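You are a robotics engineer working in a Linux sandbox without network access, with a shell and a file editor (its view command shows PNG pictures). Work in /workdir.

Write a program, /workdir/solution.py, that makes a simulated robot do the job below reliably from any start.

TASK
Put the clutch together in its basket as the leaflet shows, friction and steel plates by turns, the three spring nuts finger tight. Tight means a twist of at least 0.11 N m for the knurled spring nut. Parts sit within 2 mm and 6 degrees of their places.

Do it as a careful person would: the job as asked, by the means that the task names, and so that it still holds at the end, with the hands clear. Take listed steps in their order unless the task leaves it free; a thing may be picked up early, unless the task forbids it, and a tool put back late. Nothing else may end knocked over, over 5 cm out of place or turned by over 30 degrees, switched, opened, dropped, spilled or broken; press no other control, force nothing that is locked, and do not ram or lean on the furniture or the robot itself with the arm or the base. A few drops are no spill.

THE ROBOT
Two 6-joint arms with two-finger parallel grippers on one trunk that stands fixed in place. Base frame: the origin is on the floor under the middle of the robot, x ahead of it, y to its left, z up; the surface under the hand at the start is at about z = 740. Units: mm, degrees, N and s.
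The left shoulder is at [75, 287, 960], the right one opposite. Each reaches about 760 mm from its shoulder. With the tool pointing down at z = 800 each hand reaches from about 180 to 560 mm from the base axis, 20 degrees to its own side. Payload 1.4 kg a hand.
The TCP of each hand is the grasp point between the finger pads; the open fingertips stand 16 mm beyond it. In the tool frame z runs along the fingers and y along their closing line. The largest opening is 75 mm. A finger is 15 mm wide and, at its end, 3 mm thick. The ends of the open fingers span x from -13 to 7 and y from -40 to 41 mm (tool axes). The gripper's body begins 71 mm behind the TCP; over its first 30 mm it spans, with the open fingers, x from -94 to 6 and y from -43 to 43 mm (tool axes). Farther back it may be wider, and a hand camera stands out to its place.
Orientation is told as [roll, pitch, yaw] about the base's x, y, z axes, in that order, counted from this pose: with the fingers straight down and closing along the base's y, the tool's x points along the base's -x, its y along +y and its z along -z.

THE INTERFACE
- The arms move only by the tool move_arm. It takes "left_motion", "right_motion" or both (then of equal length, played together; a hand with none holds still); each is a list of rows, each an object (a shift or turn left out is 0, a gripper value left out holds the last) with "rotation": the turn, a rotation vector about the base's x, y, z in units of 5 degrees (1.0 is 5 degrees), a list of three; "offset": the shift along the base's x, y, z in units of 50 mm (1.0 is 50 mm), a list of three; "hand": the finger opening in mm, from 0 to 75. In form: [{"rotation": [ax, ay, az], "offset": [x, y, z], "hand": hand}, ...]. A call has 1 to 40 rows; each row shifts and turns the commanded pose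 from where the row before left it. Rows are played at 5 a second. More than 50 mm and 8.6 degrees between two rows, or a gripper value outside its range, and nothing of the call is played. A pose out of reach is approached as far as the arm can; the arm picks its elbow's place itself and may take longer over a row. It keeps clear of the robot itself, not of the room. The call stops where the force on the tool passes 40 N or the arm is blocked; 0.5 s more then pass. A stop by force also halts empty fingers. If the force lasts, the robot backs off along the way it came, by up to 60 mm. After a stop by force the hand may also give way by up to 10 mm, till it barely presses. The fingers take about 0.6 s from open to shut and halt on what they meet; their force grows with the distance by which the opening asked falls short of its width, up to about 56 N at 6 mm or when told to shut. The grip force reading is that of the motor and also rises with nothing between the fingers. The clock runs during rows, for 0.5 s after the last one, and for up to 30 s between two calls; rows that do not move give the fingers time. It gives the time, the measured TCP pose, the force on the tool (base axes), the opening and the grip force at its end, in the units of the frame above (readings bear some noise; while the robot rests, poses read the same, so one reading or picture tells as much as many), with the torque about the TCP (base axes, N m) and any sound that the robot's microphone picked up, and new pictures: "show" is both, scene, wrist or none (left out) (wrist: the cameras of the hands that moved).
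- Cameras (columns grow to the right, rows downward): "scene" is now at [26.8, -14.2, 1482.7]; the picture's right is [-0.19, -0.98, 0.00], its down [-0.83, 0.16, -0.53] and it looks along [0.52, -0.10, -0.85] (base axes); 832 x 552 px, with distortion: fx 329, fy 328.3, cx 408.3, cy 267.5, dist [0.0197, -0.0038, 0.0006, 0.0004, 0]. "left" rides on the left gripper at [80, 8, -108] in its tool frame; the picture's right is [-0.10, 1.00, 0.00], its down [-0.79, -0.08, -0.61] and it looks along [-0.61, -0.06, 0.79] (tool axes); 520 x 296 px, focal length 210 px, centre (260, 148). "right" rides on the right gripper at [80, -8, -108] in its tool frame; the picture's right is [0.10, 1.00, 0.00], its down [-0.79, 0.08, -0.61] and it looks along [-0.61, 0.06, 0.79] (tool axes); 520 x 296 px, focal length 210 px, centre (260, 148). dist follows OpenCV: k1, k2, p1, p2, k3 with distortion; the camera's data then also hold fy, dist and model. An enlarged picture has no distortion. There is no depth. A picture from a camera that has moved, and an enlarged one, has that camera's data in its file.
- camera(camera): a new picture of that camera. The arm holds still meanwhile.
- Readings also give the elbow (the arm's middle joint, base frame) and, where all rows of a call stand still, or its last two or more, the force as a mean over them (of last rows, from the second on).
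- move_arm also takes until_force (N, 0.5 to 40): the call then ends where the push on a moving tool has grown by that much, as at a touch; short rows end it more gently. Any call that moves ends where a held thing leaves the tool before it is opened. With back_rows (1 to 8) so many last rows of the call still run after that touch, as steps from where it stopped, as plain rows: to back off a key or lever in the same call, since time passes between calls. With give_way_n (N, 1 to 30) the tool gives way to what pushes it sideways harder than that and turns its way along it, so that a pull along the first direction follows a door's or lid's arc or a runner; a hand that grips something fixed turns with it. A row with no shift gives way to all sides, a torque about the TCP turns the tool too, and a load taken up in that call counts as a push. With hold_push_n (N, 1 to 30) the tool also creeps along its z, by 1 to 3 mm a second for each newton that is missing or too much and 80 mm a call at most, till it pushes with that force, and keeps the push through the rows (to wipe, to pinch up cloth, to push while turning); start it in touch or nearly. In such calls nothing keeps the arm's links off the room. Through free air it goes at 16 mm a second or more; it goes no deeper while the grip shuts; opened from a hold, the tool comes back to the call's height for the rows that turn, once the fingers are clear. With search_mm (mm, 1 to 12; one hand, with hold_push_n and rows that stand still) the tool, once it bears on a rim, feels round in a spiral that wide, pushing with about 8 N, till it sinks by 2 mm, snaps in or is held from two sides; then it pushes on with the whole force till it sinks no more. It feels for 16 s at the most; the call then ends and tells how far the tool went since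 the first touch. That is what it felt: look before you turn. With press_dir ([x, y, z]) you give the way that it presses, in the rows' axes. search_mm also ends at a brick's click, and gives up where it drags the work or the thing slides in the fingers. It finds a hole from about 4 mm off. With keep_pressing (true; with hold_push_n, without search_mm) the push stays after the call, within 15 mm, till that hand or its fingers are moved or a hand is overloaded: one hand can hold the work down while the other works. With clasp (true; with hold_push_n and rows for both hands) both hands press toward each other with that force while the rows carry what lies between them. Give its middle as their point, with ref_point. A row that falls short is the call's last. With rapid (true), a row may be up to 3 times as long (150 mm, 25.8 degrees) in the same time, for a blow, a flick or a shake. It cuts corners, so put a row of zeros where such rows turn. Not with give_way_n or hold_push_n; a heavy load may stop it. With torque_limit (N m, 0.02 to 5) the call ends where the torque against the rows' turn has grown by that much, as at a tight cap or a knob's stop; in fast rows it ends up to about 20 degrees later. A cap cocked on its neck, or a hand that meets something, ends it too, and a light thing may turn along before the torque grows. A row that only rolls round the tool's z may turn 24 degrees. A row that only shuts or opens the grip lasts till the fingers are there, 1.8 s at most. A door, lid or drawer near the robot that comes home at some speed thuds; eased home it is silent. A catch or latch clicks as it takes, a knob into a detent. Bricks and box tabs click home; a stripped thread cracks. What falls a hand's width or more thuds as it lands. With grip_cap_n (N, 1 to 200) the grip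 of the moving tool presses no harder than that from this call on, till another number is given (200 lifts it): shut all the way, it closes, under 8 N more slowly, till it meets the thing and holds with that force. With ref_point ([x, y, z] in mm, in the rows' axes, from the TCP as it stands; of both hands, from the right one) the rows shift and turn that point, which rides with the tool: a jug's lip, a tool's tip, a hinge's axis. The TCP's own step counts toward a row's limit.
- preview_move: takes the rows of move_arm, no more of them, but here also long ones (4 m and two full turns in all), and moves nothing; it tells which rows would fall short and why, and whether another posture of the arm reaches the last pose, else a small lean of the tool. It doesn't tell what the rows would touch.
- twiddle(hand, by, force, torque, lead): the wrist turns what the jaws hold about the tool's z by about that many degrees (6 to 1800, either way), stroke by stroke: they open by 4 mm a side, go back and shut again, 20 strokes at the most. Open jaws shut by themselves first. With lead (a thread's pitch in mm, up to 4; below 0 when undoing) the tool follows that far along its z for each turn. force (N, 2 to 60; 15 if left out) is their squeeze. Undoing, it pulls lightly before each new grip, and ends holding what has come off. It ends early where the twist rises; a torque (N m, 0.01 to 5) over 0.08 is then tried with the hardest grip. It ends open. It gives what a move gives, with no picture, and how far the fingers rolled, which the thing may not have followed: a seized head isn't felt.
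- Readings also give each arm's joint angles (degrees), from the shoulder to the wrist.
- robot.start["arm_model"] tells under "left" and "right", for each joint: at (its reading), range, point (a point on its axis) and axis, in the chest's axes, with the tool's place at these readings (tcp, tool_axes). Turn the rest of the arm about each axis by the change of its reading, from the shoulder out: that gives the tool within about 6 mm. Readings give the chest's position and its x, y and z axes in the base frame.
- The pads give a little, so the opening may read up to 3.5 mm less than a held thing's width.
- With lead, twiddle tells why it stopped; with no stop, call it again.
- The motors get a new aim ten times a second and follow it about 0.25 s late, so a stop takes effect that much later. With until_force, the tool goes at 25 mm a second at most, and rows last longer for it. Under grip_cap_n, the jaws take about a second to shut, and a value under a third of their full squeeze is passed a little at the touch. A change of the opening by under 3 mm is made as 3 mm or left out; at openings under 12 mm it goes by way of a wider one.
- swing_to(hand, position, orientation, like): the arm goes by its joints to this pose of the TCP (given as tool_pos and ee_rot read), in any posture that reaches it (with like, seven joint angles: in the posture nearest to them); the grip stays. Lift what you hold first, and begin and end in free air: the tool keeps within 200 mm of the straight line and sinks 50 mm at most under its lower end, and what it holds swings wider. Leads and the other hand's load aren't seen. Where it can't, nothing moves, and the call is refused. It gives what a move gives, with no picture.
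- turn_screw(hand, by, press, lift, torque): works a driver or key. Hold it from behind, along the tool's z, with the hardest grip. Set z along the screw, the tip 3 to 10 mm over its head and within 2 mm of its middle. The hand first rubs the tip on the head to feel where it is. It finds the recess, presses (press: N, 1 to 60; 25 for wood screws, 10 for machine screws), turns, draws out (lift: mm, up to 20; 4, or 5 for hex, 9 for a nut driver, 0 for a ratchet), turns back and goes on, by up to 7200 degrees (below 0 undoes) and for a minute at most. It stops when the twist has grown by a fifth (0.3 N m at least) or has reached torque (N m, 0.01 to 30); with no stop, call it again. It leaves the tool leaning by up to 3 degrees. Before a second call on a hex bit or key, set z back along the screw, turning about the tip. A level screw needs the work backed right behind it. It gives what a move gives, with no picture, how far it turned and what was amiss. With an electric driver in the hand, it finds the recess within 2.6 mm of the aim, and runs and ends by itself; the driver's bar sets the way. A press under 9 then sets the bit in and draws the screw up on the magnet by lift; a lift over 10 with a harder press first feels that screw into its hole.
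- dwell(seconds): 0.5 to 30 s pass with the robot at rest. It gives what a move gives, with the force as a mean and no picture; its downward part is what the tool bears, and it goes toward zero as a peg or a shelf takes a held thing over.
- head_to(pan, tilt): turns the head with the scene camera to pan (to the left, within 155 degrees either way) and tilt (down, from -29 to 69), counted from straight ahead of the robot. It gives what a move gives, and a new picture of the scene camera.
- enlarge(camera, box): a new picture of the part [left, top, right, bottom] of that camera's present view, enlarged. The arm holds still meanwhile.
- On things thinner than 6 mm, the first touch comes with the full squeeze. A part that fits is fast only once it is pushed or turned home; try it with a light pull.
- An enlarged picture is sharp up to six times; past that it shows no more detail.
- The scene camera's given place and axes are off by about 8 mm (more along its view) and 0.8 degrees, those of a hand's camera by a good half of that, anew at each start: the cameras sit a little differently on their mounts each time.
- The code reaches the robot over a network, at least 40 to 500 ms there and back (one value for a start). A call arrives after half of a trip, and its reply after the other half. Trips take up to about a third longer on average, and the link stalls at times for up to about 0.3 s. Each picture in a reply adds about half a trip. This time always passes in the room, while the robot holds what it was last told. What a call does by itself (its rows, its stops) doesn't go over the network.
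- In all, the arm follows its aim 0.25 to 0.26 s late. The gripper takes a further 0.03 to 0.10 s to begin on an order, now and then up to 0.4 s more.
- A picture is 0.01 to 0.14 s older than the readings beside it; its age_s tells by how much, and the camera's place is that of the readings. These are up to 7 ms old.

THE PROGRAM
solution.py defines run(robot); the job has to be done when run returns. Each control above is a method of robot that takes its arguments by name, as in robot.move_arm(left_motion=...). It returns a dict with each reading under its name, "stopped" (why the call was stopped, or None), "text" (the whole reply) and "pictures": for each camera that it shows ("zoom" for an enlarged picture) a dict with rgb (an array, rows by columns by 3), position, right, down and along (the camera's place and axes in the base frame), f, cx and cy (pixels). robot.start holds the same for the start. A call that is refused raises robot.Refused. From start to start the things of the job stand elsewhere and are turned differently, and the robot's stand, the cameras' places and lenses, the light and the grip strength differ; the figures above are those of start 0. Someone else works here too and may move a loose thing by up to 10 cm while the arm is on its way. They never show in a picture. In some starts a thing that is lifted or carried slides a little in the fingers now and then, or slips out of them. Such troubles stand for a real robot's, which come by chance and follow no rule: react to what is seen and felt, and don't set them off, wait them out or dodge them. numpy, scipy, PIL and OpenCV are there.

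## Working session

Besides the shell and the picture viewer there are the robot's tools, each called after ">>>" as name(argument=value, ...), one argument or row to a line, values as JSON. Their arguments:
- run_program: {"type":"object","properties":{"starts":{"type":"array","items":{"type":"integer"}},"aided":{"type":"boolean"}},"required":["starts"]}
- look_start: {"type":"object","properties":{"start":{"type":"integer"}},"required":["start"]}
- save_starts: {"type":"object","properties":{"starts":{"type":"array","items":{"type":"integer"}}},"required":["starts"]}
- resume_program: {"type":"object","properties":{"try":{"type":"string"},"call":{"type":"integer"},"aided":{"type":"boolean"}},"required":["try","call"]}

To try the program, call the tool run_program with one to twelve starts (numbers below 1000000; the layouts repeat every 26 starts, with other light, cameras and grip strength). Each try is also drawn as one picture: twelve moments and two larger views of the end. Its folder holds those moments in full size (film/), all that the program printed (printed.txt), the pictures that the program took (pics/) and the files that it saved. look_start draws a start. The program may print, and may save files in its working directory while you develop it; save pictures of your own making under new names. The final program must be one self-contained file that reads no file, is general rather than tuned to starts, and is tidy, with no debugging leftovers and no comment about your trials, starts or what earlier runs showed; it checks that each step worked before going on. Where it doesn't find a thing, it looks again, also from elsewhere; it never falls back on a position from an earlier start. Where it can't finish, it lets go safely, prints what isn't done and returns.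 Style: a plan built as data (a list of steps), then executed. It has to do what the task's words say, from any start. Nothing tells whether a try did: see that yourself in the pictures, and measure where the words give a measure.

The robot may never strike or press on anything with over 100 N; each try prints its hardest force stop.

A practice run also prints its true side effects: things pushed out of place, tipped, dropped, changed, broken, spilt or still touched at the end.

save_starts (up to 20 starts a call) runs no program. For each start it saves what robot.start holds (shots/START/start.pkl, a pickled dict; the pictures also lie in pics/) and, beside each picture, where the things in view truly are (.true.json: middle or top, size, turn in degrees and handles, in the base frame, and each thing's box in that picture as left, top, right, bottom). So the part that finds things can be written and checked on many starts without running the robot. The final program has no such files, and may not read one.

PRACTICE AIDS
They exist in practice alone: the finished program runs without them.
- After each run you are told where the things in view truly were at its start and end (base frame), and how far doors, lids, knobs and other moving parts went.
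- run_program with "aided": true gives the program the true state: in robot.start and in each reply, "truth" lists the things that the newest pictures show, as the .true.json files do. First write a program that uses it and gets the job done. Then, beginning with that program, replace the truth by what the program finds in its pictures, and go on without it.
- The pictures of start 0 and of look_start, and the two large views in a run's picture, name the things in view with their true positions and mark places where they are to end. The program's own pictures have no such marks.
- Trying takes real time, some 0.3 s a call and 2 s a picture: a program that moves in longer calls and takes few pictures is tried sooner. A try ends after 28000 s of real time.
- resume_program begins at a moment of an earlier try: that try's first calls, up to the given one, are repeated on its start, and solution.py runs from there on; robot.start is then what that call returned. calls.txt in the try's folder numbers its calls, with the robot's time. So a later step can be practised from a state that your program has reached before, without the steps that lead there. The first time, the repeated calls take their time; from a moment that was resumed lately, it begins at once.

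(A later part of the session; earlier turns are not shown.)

```bash
cd /workdir && cat src/k_job.py && cat src/i_handle.py
```

```text
# ----------------------------------------------------------------------------------------------------------- the job

class Job(Handling):
    """The actions of the plan. Each does one round of work on its step and tells whether the step is done."""
    ROUNDS, MISHAPS = 16, 6
    LOOKS = ((130, 170, 15, 0), (60, 130, 35, 25), (40, 110, 45, -25))

    def __init__(self, robot):
        super().__init__(robot)
        self.gaze = robot.start['head pan, tilt']
        self.todo, self.surveyed, self.begun, self.touched = list(PLAN), False, None, False

    def viewpoints(self):
        """Clears the view and gives the camera's arm, or None for the head, for one place to look from after another."""
        self.use(None)
        yield None
        for arm, y in itertools.product(self.arms, (120, 330)):
            self.use(arm)
            arm.travel(hand_at(np.array([330, y * np.sign(arm.foot[1]), BOARD + 230]), 0, 5), 75)
            yield arm
        self.use(None)
        for pan, tilt in ((25, 0), (-25, 0), (0, 10)):
            self.turn_head(self.gaze[0] + pan, min(68, self.gaze[1] + tilt))
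            yield None
        self.turn_head(*self.gaze)

    def look_at_basket(self, arm, back, height, tilt, swing):
        """Looks at the basket from so far before and over it, or from as near to that as the arm reaches."""
        outward = bearing(self.basket.place - arm.foot)
        pose = hand_at(self.basket.place + polar(-back, outward + swing, height), outward + swing, tilt)
        poses = [frame(polar(-inward, outward)) @ pose for inward in range(0, 200, 10)]
        self.use(arm)
        arm.travel(min(poses, key=lambda T: Planner.strain(arm, T) > 3))
        self.sight(arm, self.landmarks)

    def locate(self, step):
        """Finds the basket."""
        if not any(self.find_basket(arm) for arm in self.viewpoints()):
            raise Mishap('the basket is not found')
        return True

    def calibrate(self, step):
        """Lets each hand look at its fingers and at the basket, to learn how it differs from its readings."""
        for arm in self.arms:
            arm.grip(75)
            self.find(self.picture(arm, [arm.hand]), [arm.hand])
            for look in self.LOOKS:
                self.look_at_basket(arm, *look)
        return True

    def parent_of(self, step):
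        return self.landmarks[step.on == 'hub']

    def seat_near(self, step, T):
        """The step's seat in its parent's frame, of its equal turns the one that is nearest to a frame there."""
        period = 1e-3 if step.kind in SMALL else KINDS[step.kind].period
        return upright(step.place, yaw_of(T) - wrap(yaw_of(T), period))

    def inspect(self, arm, step, left_at=None):
        """Looks how the step's part lies in the basket, where it was let go at a frame or has fallen. Gives it, if seen."""
        kind, seat = step.kind, self.parent_of(step).T @ frame(step.place)
        self.shaken(arm, self.landmarks)
        self.sight(arm, self.landmarks)
        shape = SHAPES[kind]
        view = self.zoom(arm, put(seat, np.vstack([shape.edges[0], shape.edges[0] + UP * 15])), 12)
        top = self.basket.place[2] + KINDS[kind].stations[0][0] - seat[2, 3]

        def guesses(rises, yaws, play, turn):
            return [Guess(kind, raised(seat, rise) @ upright(yaw=yaw), [play, play, 2] + [play / 2 + min(rise / 4, 5)] * 2 + [turn],
                          self.parent_of(step)) for rise in rises for yaw in yaws]
        score, guess = 0.0, None
        if left_at is not None:
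            score, guess, _ = self.best(view, guesses(np.arange(0, left_at[2, 3] - seat[2, 3] + 8, 4.0), [0], 0.8, 1.5), 0.1)
        if score < self.SURE:
            yaws = range(0, KINDS[kind].period, 15)
            other = self.best(view, guesses(np.arange(0, top + 2, 5.0), yaws, 4.0 if kind in RINGS else 2.0, 7.0), 0.1)
            guess = other[1] if other[0] > max(self.SURE, score + 0.06) else guess
        part = guess and self.adopt(view, guess)
        if part and part.place[2] < seat[2, 3] - 2.5:
            return self.remove(part)
        return part

    def take_stock(self, step):
        """Finds the loose parts anew. If the one that was being worked on is not among them, it may lie in the basket."""
        for part in self.loose() + [self.begun]:
            self.remove(part)
        wanted, self.begun = collections.Counter(s.kind for s in self.todo), None
        if self.mishaps and step.kind in SMALL and self.arm.hand.place[2] < Arm.CRUISE + 60:
            self.survey(self.arm, wanted, [step.kind])
        for index, arm in enumerate(self.viewpoints()):
            self.survey(arm, wanted, [step.kind] if index else KINDS)
            found = len(self.loose([step.kind]))
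            if (found < wanted[step.kind] or self.mishaps > 2) and self.touched and not index:
                nearest = min(self.arms, key=lambda a: apart(a.foot, self.basket.place))
                self.look_at_basket(nearest, *self.LOOKS[1 + self.mishaps % 2])
                self.begun = self.inspect(nearest, step)
            if self.begun or found >= (wanted[step.kind] if self.touched else 1):
                break
        if not self.all('rails'):
            for ring in self.loose(RINGS):
                self.add('rails', upright([*ring.place[:2], self.board.place[2]], yaw_of(self.basket.T)), np.zeros(6))
        self.surveyed = True

    def transfer(self, step, parts):
        """Sets the handiest of the parts in. One that cannot be set in as it lies is laid down anew. Tells if any can."""
        parent, kind = self.parent_of(step), KINDS[step.kind]
        level = put(inv(self.basket.T) @ parent.T, step.place)[2]
        seats = [parent.T @ upright(step.place, turn) for turn in range(0, 360, kind.period)]
        move = None
        for part in parts:
            limit = move.cost if move else Planner.BLOCKED
            move = Planner(self, part).move(grips_of(step.kind), seats, kind.stations[-1][0] - level, kind.stations[-1][1], limit) or move
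        if not move:
            return self.relay(parts)
        arm, seat = move.arm, inv(parent.T) @ move.seat
        if self.take(move):
            self.begun, self.touched = None, True
            stations = [lambda z=z, dip=dip: parent.T @ seat @ stationed(z - level, dip, move.grip) for z, dip in kind.stations]
            self.set_in(arm, move.grip, stations)
            self.begun = move.part
            if step.kind == 'nut':
                self.start_thread(arm)
            self.let_go(arm, parent)
            self.review(step)
        return True

    def relay(self, parts):
        """Takes one of the parts in whichever way it can be taken, and lays it down at a handier spot."""
        for part in parts:
            planner = Planner(self, part)
            ways = [(grips_of(part.kind), planner.spots(15))]
            ways += [(lying_grips(part), planner.beds())] if part.kind in SMALL and lean(part.T) > 65 else []
            for grips, spots in ways:
                move = planner.move(grips, spots)
                if move:
                    if self.take(move):
                        self.begun, self.touched, self.surveyed = None, True, False
                        self.lay_down(move.arm, spots)
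                    return True
        return False

    def start_thread(self, arm):
        """Gives the held nut its first turn. From then on it is part of the assembly, and is not lifted any more."""
        nut, T, middle = arm.held, arm.hand.T, arm.held.place
        path = arm.track(upright(middle, -turn) @ frame(-middle) @ T for turn in np.linspace(0, 25, 6))
        with contextlib.suppress(Mishap):
            arm.drive(path, pushes=-UP * 2, touching=True)
        nut.local = inv(arm.hand.T) @ upright(middle)

    def seated(self, step, part):
        """Whether the part is in its seat or, for a nut, on its stud."""
        miss = gap(self.seat_near(step, part.local), part.local)
        return (norm(miss[:2]) < (4.5 if step.kind in SMALL else 3) and lean(part.local) < (7 if step.kind in SMALL else 1.6)
                and miss[2] < {'spring': 2.5, 'nut': 7.3}.get(step.kind, 1.6))

    def review(self, step):
        """Backs off to see how the part lies after it has been worked on. If that stays unclear, it looks from elsewhere."""
        arm, left_at = self.arm, self.begun.T
        back = 1.5 * (arm.hand.place[2] - self.basket.place[2] - 100)
        if back > 5:
            arm.glide(frame(polar(-back, bearing(arm.hand.T[:3, 1]) - 90)) @ arm.hand.T)
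        self.remove(self.begun)
        self.begun = self.inspect(arm, step, left_at)
        sure = self.begun and step.kind not in SMALL and self.begun.score > self.SURE + 0.06
        if not (sure or self.begun and self.seated(step, self.begun)):
            self.remove(self.begun)
            self.look_at_basket(arm, *self.LOOKS[1])
            self.begun = self.inspect(arm, step, left_at)
        if not self.begun:
            raise Mishap(f'the {step.kind} is not seen in the basket')

    def install(self, step):
        """Brings a part to its seat: sets it in, rubs it home or takes it up again, and screws a nut tight."""
        if not self.surveyed:
            self.take_stock(step)
        part = self.begun
        if not part:
            parts = self.loose([step.kind])
            in_the_way = [p for p in parts if apart(p.place, self.basket.place) < self.basket.shape.solids[0].r + p.shape.solids[0].r]
            if not self.transfer(step, in_the_way or parts):
                raise Mishap(f'no {step.kind} is found that can be taken')
            return False
        seat = self.seat_near(step, part.local)
        if step.kind == 'nut':
            Turning(self, part, seat).run()
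        elif not self.seated(step, part):
            rim, lowest = self.basket.place[2] + self.basket.shape.height, put(part.T, part.shape.edges[0])[:, 2].min()
            inside = step.kind in RINGS and apart(part.local[:3, 3], seat[:3, 3]) < 3 and lowest < rim - 2.5
            if inside or not self.transfer(step, [part]):
                if step.kind not in RINGS:
                    raise Mishap(f'the {step.kind} sits wrongly and cannot be taken')
                self.rub(part, part.parent.T @ seat)
                self.review(step)
            return False
        self.begun, self.touched = None, False
        return True

    def withdraw(self, step):
        """Takes the hands away, and looks whether all that lies on top is still in its place."""
        self.use(None)
        view = self.picture(None, self.landmarks)
        for part in [self.basket] + self.all('pressure plate') + self.all('nut'):
            if not self.find(view, [part], lambda: self.scene.loosen([2] * 3 + [0.1] * 3)):
                raise Mishap(f'the {part.kind} is not seen in its place')
        return True

    def carry_out(self, step):
        """Works on a step till it is done, and tells whether it got done. After a mishap everything is looked for anew."""
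        self.mishaps = 0
        for _ in range(self.ROUNDS):
            try:
                if step.action(self, step):
                    return True
            except (Mishap, self.robot.Refused) as mishap:
                print(f'{step.title}: {mishap}')
                self.mishaps, self.surveyed = self.mishaps + 1, False
                self.clear()
                if self.mishaps >= self.MISHAPS:
                    break
        return False


# A part's place is where its underside belongs, in the frame of the basket or of the hub.
Step = collections.namedtuple('Step', 'title action kind on place', defaults=(None, None, None))
PLAN = [
    Step('find the basket', Job.locate),
    Step('calibrate the hands', Job.calibrate),
    Step('put in the hub', Job.install, 'hub', 'basket', UP * 36),
    Step('put in friction plate 1', Job.install, 'friction plate', 'basket', UP * 40),
    Step('put in steel plate 1', Job.install, 'steel plate', 'hub', UP * 7.3),
    Step('put in friction plate 2', Job.install, 'friction plate', 'basket', UP * 45.3),
    Step('put in steel plate 2', Job.install, 'steel plate', 'hub', UP * 12.6),
    Step('put in friction plate 3', Job.install, 'friction plate', 'basket', UP * 50.6),
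    Step('put on the pressure plate', Job.install, 'pressure plate', 'hub', UP * 18.3),
    *[Step(f'put on spring {i}', Job.install, 'spring', 'hub', polar(STUD_CIRCLE, a, 22.4)) for i, a in enumerate(THREE, 1)],
    *[Step(f'screw on nut {i}', Job.install, 'nut', 'hub', polar(STUD_CIRCLE, a, 42.4)) for i, a in enumerate(THREE, 1)],
    Step('withdraw and check', Job.withdraw),
]


def run(robot):
    job = Job(robot)
    while job.todo and job.carry_out(job.todo[0]):
        print(f'Done: {job.todo.pop(0).title}')
    if job.todo:
        with contextlib.suppress(Mishap, robot.Refused):
            job.use(None)
        print('Not done: ' + '; '.join(step.title for step in job.todo))
# ---------------------------------------------------------------------------------------------------------- handling

class Handling(Finding):
    """Looking, taking, setting in and laying down."""
    FINE, COARSE = np.array([0.8, 0.8, 1.5, 1.0, 1.0, 0.8]), np.array([1.2, 1.2, 0.9, 1.5, 1.5, 1.5])
    PADS, EMPTY = np.array([1.0, 0.0, 12.0]), 5.0

    @property
    def landmarks(self):
        return [self.basket] + [hub for hub in self.all('hub') if hub.parent is self.basket]

    def sight(self, arm, links):
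        """Finds what the hand holds, and then the links, with the arm's camera."""
        def widen():
            arm.hand.loosen([3] * 3 + [0.6] * 3)
            if links[0] is not self.basket:
                links[0].jostle(links[0].local[:3, 3], [3, 3, 1, 1, 1, 5])
        held = arm.held
        if held and arm.width < self.EMPTY:
            raise Mishap(f'the {held.kind} has slipped out of the fingers')
        arm.hand.loosen([0.6] * 3 + [0.1] * 3)
        if held:
            held.loosen([0.15] * 3 + [0.3] * 3)
            if not self.find(self.picture(arm, [held]), [held], lambda: held.jostle(self.PADS, [2.5, 0.7, 2.5, 3, 11, 3])):
                raise Mishap(f'the {held.kind} is not seen in the hand')
        if links and not self.find(self.picture(arm, links), links, widen):
            raise Mishap(f'the {links[0].kind} is not seen where it was')

    def shaken(self, arm, links):
        """Allows for what a touch may have shifted."""
        arm.hand.loosen([1.5] * 3 + [0.3] * 3)
        for link in links:
            link.loosen([0.05, 0.05, 0, 0, 0, 0.02] if link is self.basket else [0.3, 0.3, 0.1, 0.2, 0.2, 1.5])

    @staticmethod
    def steer(arm, link, goal, tolerance, allowed=1.2):
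        """Trims the arm, by its readings alone, till a link that rides on the hand is at goal."""
        for _ in range(4):
            if norm(gap(link.T, goal) / tolerance) > allowed:
                arm.trim(link.T, goal, tolerance)

    def align(self, arm, link, goal, tolerance, watch, rounds):
        """Brings a link that rides on the hand to goal(), by turns of looking at the watched links and trimming."""
        for attempt in range(rounds):
            self.sight(arm, watch)
            if norm(gap(link.T, goal()) / tolerance) < 1.4 * (1 + 0.15 * attempt):
                return
            self.steer(arm, link, goal(), tolerance, 1.2 * (1 + 0.15 * attempt))
        if norm(gap(link.T, goal()) / tolerance) > 5:
            raise Mishap(f'the {arm.side} hand does not get to where it should')

    def hover(self, arm, part, grip):
        """Takes a close look at a part from over the grip, a frame in the part's. Tells how far to rise to clear it."""
        above = put(part.T, part.shape.edges[0])[:, 2].max() - put(part.T @ grip.frame, TIP)[2] + 4
        goal = part.T @ grip.frame
        self.use(arm)
        poses = [frame(polar(-back, bearing(goal[:3, 1]) - 90, above + 45)) @ goal for back in (25, 12, 0)]
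        arm.travel(min(poses, key=lambda T: Planner.strain(arm, T) == math.inf), grip.opening)
        self.sight(arm, [part])
        return above

    def descend(self, arm, part, grip, above):
        """Brings the open fingers round the part."""
        def goal(height=0.0):
            T = part.T @ grip.frame
            return raised(T, max(height, self.ground(put(T, TIP)) + 1 - put(T, TIP)[2]))
        arm.glide(goal(above), pace=15)
        self.align(arm, arm.hand, lambda: goal(above), self.COARSE * [1, 1, 2, 1, 1, 1], [part], 3)
        arm.glide(goal(), pace=5)
        self.align(arm, arm.hand, goal, self.COARSE, [part], 3)
        if goal(-5)[2, 3] > goal()[2, 3] - 0.5:
            arm.feel(raised(goal(), -2), TIP, 1.5, 0.0, 0.0, 10)

    def take(self, move):
        """Grips the part and lifts it, unless a close look shows that it has to be taken otherwise."""
        _, part, arm, grip, flip, _ = move
        turned_grip = grip._replace(frame=flip @ grip.frame)
        above = self.hover(arm, part, turned_grip)
        if Planner(self, part).crowding(part.T @ turned_grip.frame, grip.opening) >= Planner.BLOCKED:
            return False
        self.descend(arm, part, turned_grip, above)
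        arm.grip(0)
        if not -3.2 < arm.width - grip.width < 1.2:
            raise Mishap(f'the fingers did not close on the {part.kind}')
        local = inv(arm.hand.T) @ part.T @ flip
        local[1, 3] = inv(grip.frame)[1, 3]
        arm.held, part.taken_at = part, part.T @ flip
        part.hang(arm.hand, local, [1, 0.7, 1, 2.5, 2.5, 2.5])
        arm.lift(40)
        self.sight(arm, [])
        return True

    @staticmethod
    def slid(part, grip):
        """How far the held part has slid in the fingers: from 1 on it matters, and from 2 on it may soon slip out."""
        return norm(gap(inv(grip.frame), part.local) / [4, 4, 4, 6, 6, 6])

    def work_down(self, arm, grip, station):
        """Works the held part down to a station, a function that gives its frame there. Tells whether it got there."""
        part, kind, drift = arm.held, KINDS[arm.held.kind], np.zeros(6)
        probes = np.outer(kind.probes, toward(grip))

        def there():
            return (put(part.T, probes) - put(station(), probes))[:, 2].max() < 0.9
        for _ in range(kind.rounds):
            astray = part.kind in SMALL and apart(part.place, station()[:3, 3]) > 6.5
            if there() or astray or part.kind in RINGS and self.slid(part, grip) > 2:
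                break
            arm.feel(moved(station(), -drift) @ inv(part.local), part.local[:3, 3], kind.press, kind.reach, kind.twist)
            self.shaken(arm, self.landmarks)
            self.sight(arm, self.landmarks)
            drift += 0.5 * gap(station(), part.T) * [1, 1, 0, 0, 0, 1]
        return there() and apart(part.place, station()[:3, 3]) < {'spring': 5, 'nut': 3}.get(part.kind, math.inf)

    def set_in(self, arm, grip, stations):
        """Brings the held part over its place and works it in; if it catches, it is lifted and lined up anew.

        A plate that keeps catching, or has slid far in the fingers, is left lying round the studs."""
        part = arm.held
        arm.travel(raised(stations[0](), 25) @ inv(part.local))
        self.sight(arm, self.landmarks)
        for _ in range(KINDS[part.kind].tries):
            goal = raised(stations[-1](), 2) @ inv(part.local)
            if self.slid(part, grip) > 1 and Planner(self, part).cost(arm, goal, grip.width) >= Planner.BLOCKED:
                raise Mishap(f'the {part.kind} has slid in the fingers')
            arm.glide(stations[0]() @ inv(part.local), pace=6)
            self.align(arm, part, stations[0], self.FINE, self.landmarks, 4)
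            if all(self.work_down(arm, grip, station) for station in stations[1:]):
                return
            arm.relax()
            if part.kind in RINGS and self.slid(part, grip) > 1.5:
                break
        if part.kind not in RINGS:
            raise Mishap(f'the {part.kind} does not go in')

    def let_go(self, arm, parent):
        part, arm.held = arm.held, None
        part.hang(parent, inv(parent.T) @ part.T, [2, 2, 1, 1, 1, 2])
        arm.relax()
        arm.grip(arm.width + 5.5)
        arm.lift()

    def lay_down(self, arm, spots):
        """Sets the held part down at the handiest of the spots, or else back where it was taken, till it stands."""
        part, planner = arm.held, Planner(self, arm.held)
        costs = [(planner.cost(arm, raised(T, 1.5) @ inv(part.local), arm.width + 4), T) for T in spots]
        _, spot = min([(2 * Planner.BLOCKED, part.taken_at)] + costs, key=lambda c: c[0])
        arm.travel(raised(spot, 20) @ inv(part.local))
        arm.glide(raised(spot, 5) @ inv(part.local), pace=6)
        self.steer(arm, part, raised(spot, 5), self.COARSE)
        arm.feel(raised(spot, -3) @ inv(part.local), part.local[:3, 3], 1.5, 0.0, 0.0, 14)
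        self.let_go(arm, self.board)

    def clear(self):
        """Frees the working hand after a mishap: it lays down what it still holds, opens and rises."""
        arm = self.arm
        for attempt in range(5):
            with contextlib.suppress(Mishap, self.robot.Refused):
                if arm.held and arm.width > self.EMPTY:
                    arm.lift(np.clip(Arm.CRUISE + 20 - arm.hand.place[2], 10, 45))
                    self.lay_down(arm, Planner(self, arm.held).spots(15) if attempt < 2 else [])
                else:
                    arm.grip(min(75, arm.width + 6))
                    arm.lift(np.clip(Arm.CRUISE + 20 - arm.hand.place[2], 10, 60))
                break
        self.remove(arm.held)
        arm.held = None

    def rub(self, part, seat):
        """Works a plate that hangs over its seat to and fro under a fingertip, where it stands highest."""
        planner, options, watch = Planner(self, part), [], self.landmarks + [part]
        for angle, arm, tilt, swing in itertools.product(range(0, 360, 30), self.arms, TILTS[1::2], (-35, 0, 35)):
            spot = polar(46, angle, part.shape.height)
            tip, heading = put(part.T, spot), bearing(part.place - arm.foot) + swing
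            cost = planner.cost(arm, hand_at(tip - UP * 2, heading, tilt), 2) + ((tilt - 25) / 20) ** 2 - 2 * tip[2]
            options.append((cost, arm, spot, heading, tilt))
        _, arm, spot, heading, tilt = min(options, key=lambda o: o[0])

        def touch(shift):
            return hand_at(put(part.T, spot) + shift, heading, tilt)
        self.use(arm)
        arm.travel(touch(UP * 35), 0)
        self.sight(arm, watch)
        arm.glide(touch(UP * 3), pace=8)
        self.align(arm, arm.hand, lambda: touch(UP * 3), self.COARSE, watch, 2)
        way = (put(seat, spot) - put(part.T, spot)) * [1, 1, 0]
        if norm(way) > 3:
            arm.feel(touch(-UP), TIP, 1.5, 0.0, 0.0, 8)
            drag = [touch(way * share - UP) for share in np.linspace(0, 1, int(3 + norm(way)))]
            arm.drive(arm.track(drag), pushes=1.5 * (Arm.DRAG * unit(way) - UP), touching=True)
        arm.feel(touch(way - UP), TIP, 1.5, 2.2, 0.0, 36)
        arm.relax()
        arm.lift()
```

```bash
cd /workdir && cat src/b_shapes.py
```

```text
# ------------------------------------------------------------------------------------------------------------ shapes

class Round:
    """An upright cylinder; with cut, a round hole."""

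    def __init__(self, r, z0, z1, at=(0, 0, 0), cut=False):
        self.r, self.z0, self.z1, self.at, self.cut = r, z0, z1, np.array(at, float), cut

    def covers(self, x, y):
        return (x - self.at[0]) ** 2 + (y - self.at[1]) ** 2 < self.r ** 2

    def edges(self):
        n = int(20 + 3.2 * self.r)
        a = (np.arange(n) + 0.37) * 2 * math.pi / n
        out, along = np.c_[np.cos(a), np.sin(a), 0 * a], np.c_[-np.sin(a), np.cos(a), 0 * a]
        return [(self.at + self.r * out + z * UP, along) for z in (self.z0, self.z1)]


class Toothed(Round):
    """A round piece that hides things, but has no outline that can be fitted."""

    def edges(self):
        return []


class Knurled(Toothed):
    """A round piece of which only the flanks show clearly."""


class Bar:
    """A box that runs outward at an angle; with cut, a slot."""

    def __init__(self, angle, r0, r1, width, z0, z1, cut=False, aside=0.0):
        self.u, self.v, self.aside = polar(1, angle), polar(1, angle + 90), aside
        self.r0, self.r1, self.half, self.z0, self.z1, self.cut = r0, r1, width / 2, z0, z1, cut

    def covers(self, x, y):
        u, v = x * self.u[0] + y * self.u[1], x * self.v[0] + y * self.v[1]
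        return (u > self.r0) & (u < self.r1) & (np.abs(v - self.aside) < self.half)

    def edges(self):
        c = [r * self.u + (self.aside + side * self.half) * self.v
             for r, side in ((self.r0, -1), (self.r1, -1), (self.r1, 1), (self.r0, 1))]
        level = [line(c[i] + z * UP, c[i - 1] + z * UP) for i in range(4) for z in (self.z0, self.z1)]
        return level + [line(p + self.z0 * UP, p + self.z1 * UP) for p in c]


def line(a, b):
    """Points along a straight edge, with its direction at each."""
    n = int(1 + norm(b - a) / (1.2 if norm(b - a) < 30 else 2.5))
    return a + np.outer((np.arange(n) + 0.5) / n, b - a), np.tile(unit(b - a), (n, 1))


def jambs(angle, r, width, z0, z1):
    """The two upright edges where a slot cuts a round wall."""
    feet = [polar(math.sqrt(r * r - width * width / 4), angle) + polar(s * width / 2, angle + 90) for s in (-1, 1)]
    return [line(p + z0 * UP, p + z1 * UP) for p in feet]


class Shape:
    """A part built of solids and cuts, standing on z = 0: its edges, and what it hides.

    Its vagueness is how far even a good fit may be off: across the line of sight, along it, and in turn."""
    CELL, MARGINS = 0.25, (0.5, 1.5, 3.0, 6.0)
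    VAGUENESS = (0.06, 0.25, 0.15)

    def __init__(self, solids, more_edges=()):
        self.solids = solids
        points, along = (np.vstack(a) for a in zip(*[e for s in solids for e in s.edges()], *more_edges))
        across = unit(np.cross(along, np.where(np.abs(along[:, 2:]) > 0.5, [1.0, 0, 0], UP)))
        a = (np.arange(12)[:, None] + 0.5) * math.pi / 6
        around = across[:, None] * np.cos(a) + np.cross(along, across)[:, None] * np.sin(a)
        full = self.inside(points[:, None] + 0.2 * around)
        real = np.isin(full.sum(1), (2, 3, 4, 8, 9, 10))
        self.edges = points[real], along[real], unit((around * ~full[..., None]).sum(1))[real]
        self.size = np.abs(points[real, :2]).max() + 1 + self.MARGINS[-1]
        self.height = points[real, 2].max()
        grid = np.arange(-self.size, self.size, self.CELL) + self.CELL / 2
        x, y = np.meshgrid(grid, grid, indexing='ij')
        self.low, self.high = np.full(x.shape, 1e3, 'f4'), np.full(x.shape, -1e3, 'f4')
        for s in solids:
            m = s.covers(x, y)
            if s.cut:
                self.high[m] = np.minimum(self.high[m], s.z0)
            else:
                self.high[m], self.low[m] = np.maximum(self.high[m], s.z1), np.minimum(self.low[m], s.z0)
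        self.high[self.high <= self.low] = -1e3
        discs = [cv2.getStructuringElement(cv2.MORPH_ELLIPSE, (int(2 * m / self.CELL) + 1,) * 2) for m in self.MARGINS]
        self.roofs = np.array([cv2.dilate(self.high, disc) + m for disc, m in zip(discs, self.MARGINS)])

    def cell(self, c):
        return np.clip(((c + self.size) / self.CELL).astype(int), 0, len(self.low) - 1)

    def clearance(self, points):
        """The widest of the margins by which all these points can come down past the shape; 0 for none."""
        free = (points[:, 2] > self.roofs[:, self.cell(points[:, 0]), self.cell(points[:, 1])]).all(1)
        return max(np.array(self.MARGINS)[free], default=0.0)

    def inside(self, points):
        full = np.zeros(points.shape[:-1], bool)
        for s in self.solids:
            m = s.covers(points[..., 0], points[..., 1]) & (points[..., 2] > s.z0) & (points[..., 2] < s.z1)
            full = full & ~m if s.cut else full | m
        return full

    def outline(self, eye):
        """Edge points with their directions and open sides, the flanks of round pieces as seen from eye included."""
        points, outward = [np.zeros((0, 3))], [np.zeros((0, 3))]
        for s in self.solids:
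            if type(s) in (Round, Knurled) and not s.cut and s.z1 - s.z0 > 2.5:
                d = (eye - s.at)[:2]
                for side in (-1, 1):
                    out = polar(1, bearing(d) + side * math.acos(min(1, s.r / norm(d))) / DEG)
                    points.append(line(s.at + s.r * out + s.z0 * UP, s.at + s.r * out + s.z1 * UP)[0])
                    outward.append(0 * points[-1] + out)
        points, outward = np.vstack(points), np.vstack(outward)
        real = self.inside(points - 0.2 * outward) & ~self.inside(points + 0.2 * outward)
        return [np.vstack([a, b[real]]) for a, b in zip(self.edges, (points, 0 * points + UP, outward))]

    def hides(self, points, eye):
        """Which of the points the shape hides from eye, both in its own frame."""
        box = [-self.size, -self.size, -0.1], [self.size, self.size, self.height]
        hidden, k, (x, y, z) = march(points, eye, box, 0.9)
        i, j = self.cell(x), self.cell(y)
        hidden[k] = ((z > self.low[i, j]) & (z < self.high[i, j])).any(1)
        return hidden


class Coil(Shape):
    """A spring. Its outline is that of the wire, which is wound closer at both ends; other things it hides as a tube."""
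    VAGUENESS = (0.1, 0.7, 0.5)
    RADIUS, WIRE, TURNS, RISES = 6.39, 1.17, (0, 1, 5, 6), (1.08, 2.3, 17.7, 18.92)

    def outline(self, eye):
        t = np.linspace(0, self.TURNS[-1], 500)
        core = np.c_[self.RADIUS * np.cos(2 * math.pi * t), self.RADIUS * np.sin(2 * math.pi * t), np.interp(t, self.TURNS, self.RISES)]
        along, sight, edges = unit(np.gradient(core, axis=0)), unit(eye - core), []
        for side in (-1, 1):
            points = core + side * self.WIRE * unit(np.cross(along, sight))
            shown = np.cumsum(norm(np.cross(np.gradient(points, axis=0), sight), axis=1))
            k = np.flatnonzero(np.diff(shown // 0.7))
            edges.append((points[k], along[k]))
        points, along = (np.vstack(a) for a in zip(*edges))
        hidden, k, (x, y, z) = march(points, eye, ([-8, -8, -1], [8, 8, self.height + 1]), 0.7)
        phase = np.arctan2(y, x) / (2 * math.pi) % 1
        turn = np.clip(np.round(np.interp(z, self.RISES, self.TURNS) - phase), 0, self.TURNS[-1] - 1) + phase
        hidden[k] = (np.hypot(np.hypot(x, y) - self.RADIUS, z - np.interp(turn, self.TURNS, self.RISES)) < 0.9 * self.WIRE).any(1)
        return points[~hidden], along[~hidden], 0 * points[~hidden]


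class Patch(Shape):
    """A spring that is sought from afar, of which only the silhouette is fitted."""
    VAGUENESS = (0.4, 20.0, 4.0)

    def outline(self, eye):
        r, low, high = Coil.RADIUS - 0.2, Coil.WIRE + 0.5, self.height - Coil.WIRE
        points, along = Round(r, 0, 0).edges()[0]
        normal = unit(np.cross(along, eye - UP * self.height / 2))
        normal *= np.sign((normal * points).sum(1, keepdims=True))
        edges = [(points + UP * np.where(normal[:, 2:] > 0, high, low) + Coil.WIRE * normal, along)]
        edges += [line(*[polar(r + Coil.WIRE, bearing(eye) + side, z) for z in (low, high)]) for side in (-90, 90)]
        points, along = (np.vstack(a) for a in zip(*edges))
        return points, along, 0 * points


def march(points, eye, box, step):
    """Samples the rays from the points to eye inside a box: a cleared flag per ray, those that enter, the samples."""
    way = unit(eye - points) + 1e-9
    a, b = (box[0] - points) / way, (box[1] - points) / way
    t0, t1 = np.maximum(np.minimum(a, b).max(1), 0.3), np.minimum(np.maximum(a, b).min(1), norm(eye - points, axis=1))
    k = np.flatnonzero(t1 > t0)
    t = np.minimum(t0[k, None] + np.arange(0, (t1 - t0)[k].max(initial=step), step), t1[k, None]).astype('f4')
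    return np.zeros(len(points), bool), k, [points[k, c, None].astype('f4') + t * way[k, c, None].astype('f4') for c in range(3)]


class Fingers:
    """The two fingers in the tool frame, given by sections from the root to the tip."""
    VAGUENESS = Shape.VAGUENESS
    Z, FRONT, BACK, INNER, OUTER = (-59, -11, 16), 7.0, (-74.7, -28.2, -5.1), (4.5, 0.6, 0.0), (27.3, 7.65, 2.9)

    def __init__(self):
        self.width = 75.0

    def corner(self, z, side, back, outer):
        x = np.interp(z, self.Z, self.BACK) if back else self.FRONT
        return np.array([x, side * (self.width / 2 + np.interp(z, self.Z, self.OUTER if outer else self.INNER)), z])

    def outline(self, eye):
        edges = []
        for side in (-1, 1):
            edges.append(line(self.corner(16, side, False, False), self.corner(16, side, False, True)))
            for z0, z1 in ((16, -11), (-11, -35)):
                edges.append(line(self.corner(z0, side, False, True), self.corner(z1, side, False, True)))
                edges.append(line(*[self.corner(z, side, side * eye[1] < self.width / 2, False) for z in (z0, z1)]))
        points, along = (np.vstack(a) for a in zip(*edges))
        return points, along, 0 * points

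    @classmethod
    @functools.lru_cache(maxsize=None)
    def skin(cls, width):
        """Points all over the fingers at an opening, and over the gripper's front and its camera."""
        points = list(itertools.product((7, -45, -94), np.arange(-60, 61, 8), (-60, -80, -100)))
        points += itertools.product((66, 80, 94), (-22, -11, 0, 11, 22), (-122, -108, -97))
        for z in np.r_[np.arange(16, -11, -1.5), np.arange(-11, -60, -4)]:
            back, inner, outer = (np.interp(z, cls.Z, a) for a in (cls.BACK, cls.INNER, cls.OUTER))
            ys = width / 2 + np.linspace(inner, outer, int(2 + (outer - inner) / 3))
            points += itertools.product(np.linspace(back, cls.FRONT, 7), np.r_[ys, -ys], [z])
        return np.array(points, float)

    def inside(self, x, y, z, margin):
        y = np.abs(y) - self.width / 2
        finger = ((x > np.interp(z, self.Z, self.BACK) - margin) & (z < 16 + margin)
                  & (y > np.interp(z, self.Z, self.INNER) - margin) & (y < np.interp(z, self.Z, self.OUTER) + margin))
        return (x < self.FRONT + margin) & (finger | (z < self.Z[0]))

    def hides(self, points, eye):
        hidden, k, samples = march(points, eye, ([-95, -66, -150], [8, 66, 17]), 1.5)
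        hidden[k] = self.inside(*samples, 0.7).any(1)
        return hidden


TIP = np.array([Fingers.FRONT, 0.0, Fingers.Z[-1]])
SIX, THREE = range(30, 390, 60), (0, 120, 240)
STUD_CIRCLE = 22.5

SHAPES = {
    'basket': Shape(
        [Round(60.15, 36, 59.1), Round(55, 36, 59.1, cut=True)]
        + [Bar(a, 50, 65, w, z0, z1, cut=True) for a in SIX for w, z0, z1 in ((13.2, 36, 57.2), (15.4, 57.2, 59.1))]
        + [Bar(0, -68, 68, 136, 0, 11.4), Toothed(68, 22, 32.3), Round(60.1, 32.4, 36), Round(7, 36, 50.4), Round(5.4, 50.4, 52)]
        + [Bar(a + 60, 5, 9.8, 4.1, 36, 47.1) for a in THREE],
        [e for a in SIX for r in (55, 60.15) for e in jambs(a, r, 13.2, 36, 57.2)]),
    'hub': Shape(
        [Round(37, 4, 17), Round(36.05, 17, 18.25), Round(29.45, 4, 18.25, cut=True)]
        + [Bar(a, 33.05, 40, w, z0, z1, cut=True) for a in SIX for w, z0, z1 in ((9.1, 4, 17), (10.8, 17, 18.25))]
        + [Round(53, 0, 4), Round(14, 4, 11), Round(7.4, 0, 11, cut=True)]
        + [Bar(a + 60, 5, 10.25, 4.8, 0, 11, cut=True) for a in THREE]
        + [Round(r, z0, z1, polar(STUD_CIRCLE, a)) for a in THREE for r, z0, z1 in ((4.5, 4, 38.3), (2.9, 38.3, 50.3))],
        [e for a in SIX for e in jambs(a, 37, 9.1, 4, 17)]),
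    'friction plate': Shape([Round(54, 0, 3.2), Round(41.5, 0, 3.2, cut=True)] + [Bar(a, 50, 59.9, 12.1, 0.6, 2.5) for a in SIX]),
    'steel plate': Shape([Round(54, 0, 1.9), Round(37.75, 0, 1.9, cut=True)] + [Bar(a, 33.75, 40, 8.15, 0, 1.9) for a in SIX]),
    'pressure plate': Shape(
        [Round(53.5, 0, 4.1), Round(52.3, 4.1, 6.2), Round(49.1, 4.1, 6.2, cut=True), Round(7.95, 4.1, 19.2)]
        + [Round(5.05, 0, 4.1, polar(STUD_CIRCLE, a), cut=True) for a in THREE] + [Bar(a + 60, 5, 51, 3, 4.1, 6.15) for a in THREE]),
    'rails': Shape([Bar(90, -58, 58, 6, 0, 9, aside=x) for x in (-20, 20)]),
    'peg': Shape([Round(4, 0, 9)]),
    'spring': Coil([Round(7.5, 0, 20), Round(5.3, 0, 20, cut=True)]),
    'patch': Patch([Round(7.5, 0, 20)]),
    'nut': Shape([Round(9, 0, 13), Knurled(9.25, 1.3, 11.7), Round(3.5, 0, 13, cut=True)]),
}
RINGS, SMALL = ('friction plate', 'steel plate'), ('spring', 'nut')

# The board that carries the basket: about how high its top is, and its build in the basket's frame.
BOARD = 749.0
BOARD_MIDDLE, BOARD_HALF, BOARD_THICKNESS, PEGS = (-70, 0), (165, 380), 9.0, ((-115, -90), (-115, -140), (-115, -190))

# Weight in N; the turn after which a part looks the same; the stations on its way in, as the height of its underside
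# in the basket and how far its free side dips; the points, counted toward the grip, that tell whether it has got
# there; the push, the reach and the twist with which it is worked in; for how many rounds, and in how many tries.
Kind = collections.namedtuple('Kind', 'weight period stations probes press reach twist rounds tries')
KINDS = {
    'hub': Kind(1.7, 120, ((62, 0), (49, 0), (36.7, 0)), (0,), 1.5, 1.5, 2.0, 4, 3),
    'friction plate': Kind(0.3, 60, ((63.5, 2.5), (56, 2.5), (54.5, 0)), (0, 57), 1.2, 1.8, 1.3, 3, 2),
    'steel plate': Kind(0.7, 60, ((64, 3), (55.7, 7.2)), (-35,), 1.2, 1.8, 1.5, 2, 1),
    'pressure plate': Kind(1.0, 120, ((90, 0), (76, 0), (70, 0)), (0,), 1.2, 1.5, 2.0, 4, 3),
    'spring': Kind(0.05, 15, ((90, 0), (76, 0), (69, 0)), (0,), 1.0, 1.5, 0.0, 4, 3),
    'nut': Kind(0.2, 15, ((90, 0), (84.7, 0)), (0,), 1.2, 2.2, 0.0, 4, 3),
}
```

```bash
cd /workdir && cat src/g_find.py src/j_nuts.py
```

```text
# ----------------------------------------------------------------------------------------------------------- finding

Guess = collections.namedtuple('Guess', 'kind T sigma parent bonus', defaults=(None, 0.0))


def leans(*angles):
    """Axes that lean by these angles to all sides, about eight degrees apart."""
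    return [tipped(a, toward) @ rotation(-UP * toward) for a in angles for toward in np.arange(0, 360, 480 / max(a, 1))]


class Finding(Cell):
    """Finding parts of which nothing is known yet."""
    REGION = (-320, 190), (-480, 480)

    def rate(self, view, guess):
        """How well a guess can be fitted, how much of it is in sight, and where the fit puts it."""
        part = self.add(*guess[:4])
        fit = self.fit(view, [part])
        self.remove(part)
        return fit.score + guess.bonus, fit.shares.get(part, 0), view.camera.T @ fit.frame(0)

    def best(self, view, guesses, in_sight=0.5):
        """The score and the guess that fit best, and where the fit puts it. Guesses that are mostly hidden count less."""
        rated = [(self.rate(view, guess), guess) for guess in guesses]
        return max(((score * min(1, share / in_sight), guess, T) for (score, share, T), guess in rated), key=lambda r: r[0])

    def adopt(self, view, guess):
        part = self.add(*guess[:4])
        if self.find(view, [part]):
            return part
        self.remove(part)
        return None

    def sweep(self, view, kind, places, axes):
        """Slides a part's big circles over the view, round each of the places. Gives scores and frames, best first."""
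        circles = [s.edges()[1] for s in SHAPES[kind].solids if type(s) is Round and s.r > 25]
        points, along = (np.vstack(a)[::len(circles) + 1] for a in zip(*circles))
        back, found = inv(view.camera.T), []
        for place in places:
            middle, reach = view.shown(place), 50 * view.scale(place)
            for R in [R for R in axes if view.within(middle, 0) and reach < 150 and view.faces(frame(place, R))]:
                T = back @ frame(place, R)
                score, shift = view.slide(*view.normals(put(T, points), along @ T[:3, :3].T), reach)
                k = np.unravel_index(score.argmax(), score.shape)
                found.append((float(score[k]), kind, frame(view.hit(middle + shift[k], place[2]), R)))
        return sorted(found, key=lambda f: -f[0])

    def region(self, step, height=0.0):
        """Places all over the board and the table round it."""
        xs, ys = (np.linspace(low, high, int(2 + (high - low) / step)) for low, high in self.REGION)
        return put(self.basket.T, list(itertools.product(xs, ys, [height])))

    def find_basket(self, arm):
        places = np.array(list(itertools.product(range(300, 861, 80), range(-400, 401, 80), [BOARD])), float)
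        view, sites = self.zoom(arm, places, 30), []
        for _, _, T in self.sweep(view, 'basket', places, [np.eye(3)]):
            if len(sites) < 5 and all(apart(T[:3, 3], site) > 40 for site in sites):
                sites.append(T[:3, 3])
        for site in sites:
            view = self.zoom(arm, [site + UP * 25], 100)
            score, guess, _ = self.best(view, [Guess('basket', upright(site, yaw), [6, 6, 0, 0.2, 0.2, 7]) for yaw in (0, -15, 15)])
            self.basket = self.adopt(view, guess) if score > self.SURE else None
            if self.basket:
                for x, y in PEGS:
                    self.add('peg', self.basket.T @ frame([x, y, 0]), np.zeros(6), self.basket)
                return True
        return False

    def support(self, kind, place):
        """How high a part would lie at a place."""
        rails = self.all('rails')
        if kind in RINGS and (not rails or any(apart(place, r.place) < 25 for r in rails)):
            return self.board.place[2] + SHAPES['rails'].height
        return self.ground(place)

    def postures(self, view, kind, T, yaws):
        """Guesses for a big part that is shown at T: as it is given there, propped up by the basket, and lying flat."""
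        uv = view.shown(T[:3, 3])
        flat, *higher = (view.hit(uv, z) for z in (self.support(kind, T[:3, 3]), *(self.board.place[2] + np.array([35, 60]))))
        places = [T[:3, 3]] + [p for p in higher if apart(p, self.basket.place) < 115 and abs(p[2] - T[2, 3]) > 8]
        guesses = [Guess(kind, frame(place, T[:3, :3]) @ upright(yaw=yaw), [6, 6, 8, 4, 4, 8]) for place in places for yaw in yaws]
        return guesses + [Guess(kind, upright(flat, yaw_of(T) + yaw), [4, 4, 0.3, 0.3, 0.3, 8], None, 0.04) for yaw in yaws if lean(T) < 10]

    def credible(self, view, T):
        """Whether a big part can lie at T: not where a known one lies, and steeply only against the basket."""
        fresh = all(apart(T[:3, 3], p.place) > 15 for p in self.loose() + [self.basket] if p.kind not in SMALL)
        return fresh and view.faces(T) and (lean(T) < 22 or apart(T[:3, 3], self.basket.place) < 135)

    def find_big(self, arm, view, missing, *searches):
        """Looks for the circles of the missing plates and hub, and tells by a closer picture what lies where they show.

        Each search is a list of places and a list of axes."""
        kinds = [kind for kind in +missing if kind not in SMALL]
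        proposals = [p for kind in kinds for places, axes in searches for p in self.sweep(view, kind, places, axes)]
        tried = []
        for _, _, site in sorted(proposals, key=lambda p: -p[0]):
            place, left = site[:3, 3], sum(missing[kind] for kind in kinds)
            if left <= 0 or len(tried) >= 7 + 2 * len(kinds):
                break
            known = tried + [p.place for p in self.loose() if p.kind not in SMALL] + [self.basket.place + UP * z for z in (30, 55)]
            if any(norm(view.shown(place) - view.shown(other)) < 22 * view.scale(place) for other in known):
                continue
            tried.append(place)
            close = self.zoom(arm, [place + UP * 12], 72)
            rough = [self.best(close, self.postures(close, kind, site, [0])) for kind in KINDS if kind not in SMALL]
            fine = [self.best(close, self.postures(close, guess.kind, T, range(0, KINDS[guess.kind].period, 15)))
                    for score, guess, T in rough if score > max(0.25, 0.8 * max(r[0] for r in rough))]
            score, guess, _ = max((f for f in fine if self.credible(close, f[2])), key=lambda f: f[0], default=(0, None, None))
            if score > self.SURE and missing[guess.kind] > 0 and self.adopt(close, guess):
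                missing[guess.kind] -= 1

    def stances(self, view, kind, uv):
        """Guesses for a spring or nut that is shown at uv: standing, leaning or lying."""
        shape = SHAPES[kind]
        middle, radius, guesses = UP * shape.height / 2, shape.solids[0].r, []
        place = view.hit(uv, self.board.place[2] + middle[2])
        floor, doubt = self.ground(place), 0.3 if abs(self.off_board(place)) > 14 else 5.0
        for plate in self.all('pressure plate'):
            top = plate.place[2] + 4.1
            if apart(view.hit(uv, top + middle[2]), plate.place) < 54:
                floor, doubt = top, 1.0
        for angle, toward in [(0, 0)] + [(40, a) for a in range(0, 360, 60)] + [(90, a) for a in range(0, 180, 30)]:
            R = tipped(angle, toward)
            place = view.hit(uv, floor + middle[2] * R[2, 2] + radius * abs(R[2, 0]))
            sigma = {0: [4, 4, doubt, 0.3, 0.3, 0], 40: [4, 4, 4, 15, 15, 0], 90: [doubt, 4, 4, 13, 0.5, 0]}[angle]
            guesses.append(Guess(kind, frame(place - R @ middle, R), sigma, None, {0: 0.05, 40: -0.03, 90: 0.0}[angle]))
        return guesses

    def find_small(self, arm, view, missing, kind):
        """Looks for the missing springs or nuts where their colour is densest, and fits them to a closer picture."""
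        height, (rows, columns) = SHAPES[kind].height, np.indices(view.rgb.shape[:2])
        colour = tint(view.rgb, kind)
        outline = view.shown(put(self.basket.T, [(x, y, height) for x in np.linspace(*self.REGION[0], 9) for y in np.linspace(*self.REGION[1], 17)]))
        colour *= cv2.fillConvexPoly(np.zeros_like(colour), cv2.convexHull(np.clip(outline, -1e4, 1e4).astype('i4')), 1)

        def blank(point):
            u, v = view.shown(point)
            colour[np.hypot(columns - u, rows - v) < 12 * view.scale(point)] = 0
        for hub, angle in itertools.product([h for h in self.all('hub') if h.parent is self.basket], THREE):
            for z in (32, 42, 52, 58):
                blank(put(hub.T, polar(STUD_CIRCLE, angle, z)))
        for part in self.loose([kind]):
            blank(put(part.T, UP * height / 2))
        for _ in range(missing[kind] + 4):
            dense = cv2.GaussianBlur(colour, (0, 0), 5 * view.scale(view.hit(view.centre, BOARD)))
            uv = np.array(np.unravel_index(dense.argmax(), dense.shape))[::-1]
            if missing[kind] <= 0 or dense.max() < 0.12:
                break
            guesses = self.stances(view, kind, uv)
            middle = put(guesses[0].T, UP * height / 2)
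            blank(middle)
            close = self.zoom(arm, [middle], 30)
            close = RedView(close, middle) if kind == 'spring' else close
            score, guess, T = self.best(close, guesses)
            if lean(T) < 18:
                score, guess, T = self.best(close, guesses[:1])
            fresh = all(norm(put(T, UP * height / 2) - put(p.T, UP * height / 2)) > 11 for p in self.all(kind))
            if score > self.SURE + 0.06 and fresh and self.adopt(close, guess):
                missing[kind] -= 1
                blank(put(T, UP * height / 2))

    def survey(self, arm, wanted, kinds=KINDS):
        """Looks over the board for those of the wanted parts that are not known yet."""
        missing = collections.Counter({kind: wanted[kind] - len(self.loose([kind])) for kind in kinds})
        view = self.zoom(arm, self.region(200), 10)
        on_basket = put(self.basket.T, list(itertools.product((-80, 0, 80), (-80, 0, 80), [48])))
        self.find_big(arm, view, missing, (self.region(80, 5), leans(0, 8)))
        self.find_big(arm, view, missing, (self.region(80, 10), leans(0, 8, 16)), (on_basket, leans(*range(0, 49, 8))))
        for kind in SMALL:
            self.find_small(arm, view, missing, kind)


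# -------------------------------------------------------------------------------------------------------------- nuts

class Turning:
    """Runs a nut down and tightens it. The hand has to lean, so it turns about the stud and not about the tool."""
    SWEEP, PITCH, HEIGHT, OPEN, SHUT, PRESS = 28.0, 1.0, 10.0, 25.0, 15.5, 1.5
    SQUEEZE, TIGHT, FIRM = 50.0, 0.14, 0.2

    def __init__(self, cell, nut, seat):
        self.cell, self.nut, self.seat = cell, nut, seat
        planner, options = Planner(cell, nut), []
        for arm, tilt, swing in itertools.product(cell.arms, TILTS, range(-50, 51, 10)):
            heading = bearing(nut.place - arm.foot) + swing
            middle = put(nut.parent.T @ seat, UP * (self.HEIGHT - 2))
            costs = [planner.cost(arm, pinch(middle, heading + turn, tilt, 6), self.OPEN) for turn in (-self.SWEEP, 0, self.SWEEP)]
            options.append((max(costs) + ((tilt - 30) / 20) ** 2, arm, heading, tilt))
        cost, self.arm, self.heading, self.tilt = min(options, key=lambda o: o[0])
        if cost == math.inf:
            raise Mishap('no hand can turn the nut')

    @property
    def rise(self):
        return self.nut.local[2, 3] - self.seat[2, 3]

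    def around(self, turn):
        return pinch(self.nut.place + UP * self.HEIGHT, self.heading + turn, self.tilt, 6)

    def look(self, doubt):
        self.cell.shaken(self.arm, self.cell.landmarks)
        self.nut.loosen([0.1, 0.1, doubt, 0.2, 0.2, 0])
        self.cell.sight(self.arm, [self.nut] + self.cell.landmarks)

    def swing_back(self):
        """Brings the open fingers to where a stroke begins."""
        arm = self.arm
        turn = wrap(bearing(arm.hand.T[:3, 1]) - 90 - self.heading)
        if self.SWEEP - turn > 5:
            arm.drive(arm.track(self.around(t) for t in np.linspace(turn, self.SWEEP, int(2 + (self.SWEEP - turn) / 7))))
        self.cell.steer(arm, arm.hand, self.around(self.SWEEP), np.array([2, 2, 2, 2.5, 2.5, 4]), 1.5)

    def stroke(self):
        """Grips the nut lightly, turns it clockwise, lets go and swings back."""
        arm = self.arm
        arc = arm.track(self.around(turn) for turn in np.linspace(self.SWEEP, -self.SWEEP, 9))
        rows = [(arc[0], self.SHUT, 0)] + [(q, self.SHUT, self.PRESS) for q in arc[1:]] + [(arc[-1], self.SHUT, 0)]
        path, widths, press = zip(*rows, *[(q, self.OPEN, 0) for q in arc[::-1]])
        try:
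            arm.drive(path, widths, -np.outer(press, UP))
            self.nut.local = raised(self.nut.local, -min(max(self.rise, 0), self.PITCH * self.SWEEP / 180))
        except Mishap:
            arm.grip(self.OPEN)
            self.look(0.3)
        self.swing_back()

    def seek(self):
        """Works a nut that does not sink onto its stud. It is not lifted for that, since it may have taken the thread."""
        arm, way = self.arm, (put(self.nut.parent.T, self.seat[:3, 3]) - self.nut.place) * [1, 1, 0]
        arm.grip(self.SHUT)
        arm.feel(frame(way - 2 * UP) @ arm.hand.T, TIP, self.PRESS, 2.0, 0.0)
        arm.relax()
        arm.grip(self.OPEN)
        self.nut.loosen([2, 2, 0, 2, 2, 0])
        self.look(1.5)

    def twists(self, press):
        """Turns the hand clockwise in steps. Gives after each the twist in N m, from the wrist's lag and the torque reading."""
        arm = self.arm
        for first, last in itertools.pairwise(np.linspace(self.SWEEP, -self.SWEEP, 5)):
            path = arm.track(self.around(turn) for turn in np.linspace(first, last, 5)[1:])
            arm.drive(path, pushes=-UP * press, touching=True)
            lagging = (arm.q - path[-1])[5] * DEG * Arm.STIFFNESS[5] / 1000 / arm.chain.forward(arm.q)[1][5, 5]
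            yield (lagging + arm.reading[arm.side + '_moment'][2]) / 2

    def firm_stroke(self, tare):
        """Turns the nut with a firm grip till it resists well or the stroke ends, and gives the greatest twist."""
        self.arm.grip(0, self.SQUEEZE)
        if abs(self.arm.width - 17) > 2:
            raise Mishap('the fingers did not close on the nut')
        peak = 0.0
        for twist, idle in zip(self.twists(self.PRESS), tare):
            peak = max(peak, twist - idle)
            if peak > self.FIRM:
                break
        self.arm.relax()
        self.arm.grip(self.OPEN)
        self.swing_back()
        return peak

    def run(self):
        """Runs the nut down while it is seen to sink, then tightens it till several strokes in a row find it tight."""
        cell, arm = self.cell, self.arm
        grip = Grip(inv(self.nut.T) @ self.around(self.SWEEP), 18, self.OPEN, 0)
        cell.descend(arm, self.nut, grip, cell.hover(arm, self.nut, grip))
        stalls = 0
        while self.rise > 0.4 and stalls < (2 if self.rise < 1.5 else 4):
            before, count = self.rise, int(min(6, self.rise / self.PITCH * 180 / self.SWEEP))
            for _ in range(count):
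                self.stroke()
            self.look(0.6)
            stalls = stalls + 1 if before - self.rise < 0.05 * count else 0
            if stalls and self.rise > 5:
                self.seek()
            self.swing_back()
        if self.rise > 1.5:
            raise Mishap('the nut does not run down')
        tare, peaks = list(self.twists(0.0)), [0.0]
        self.swing_back()
        for _ in range(16):
            peaks.append(self.firm_stroke(tare))
            self.look(0.2)
            if self.rise < 1.0 and (min(peaks[-2:]) > self.FIRM or min(peaks[-4:]) > self.TIGHT):
                return arm.lift()
            self.swing_back()
        raise Mishap('the nut does not get tight')
```

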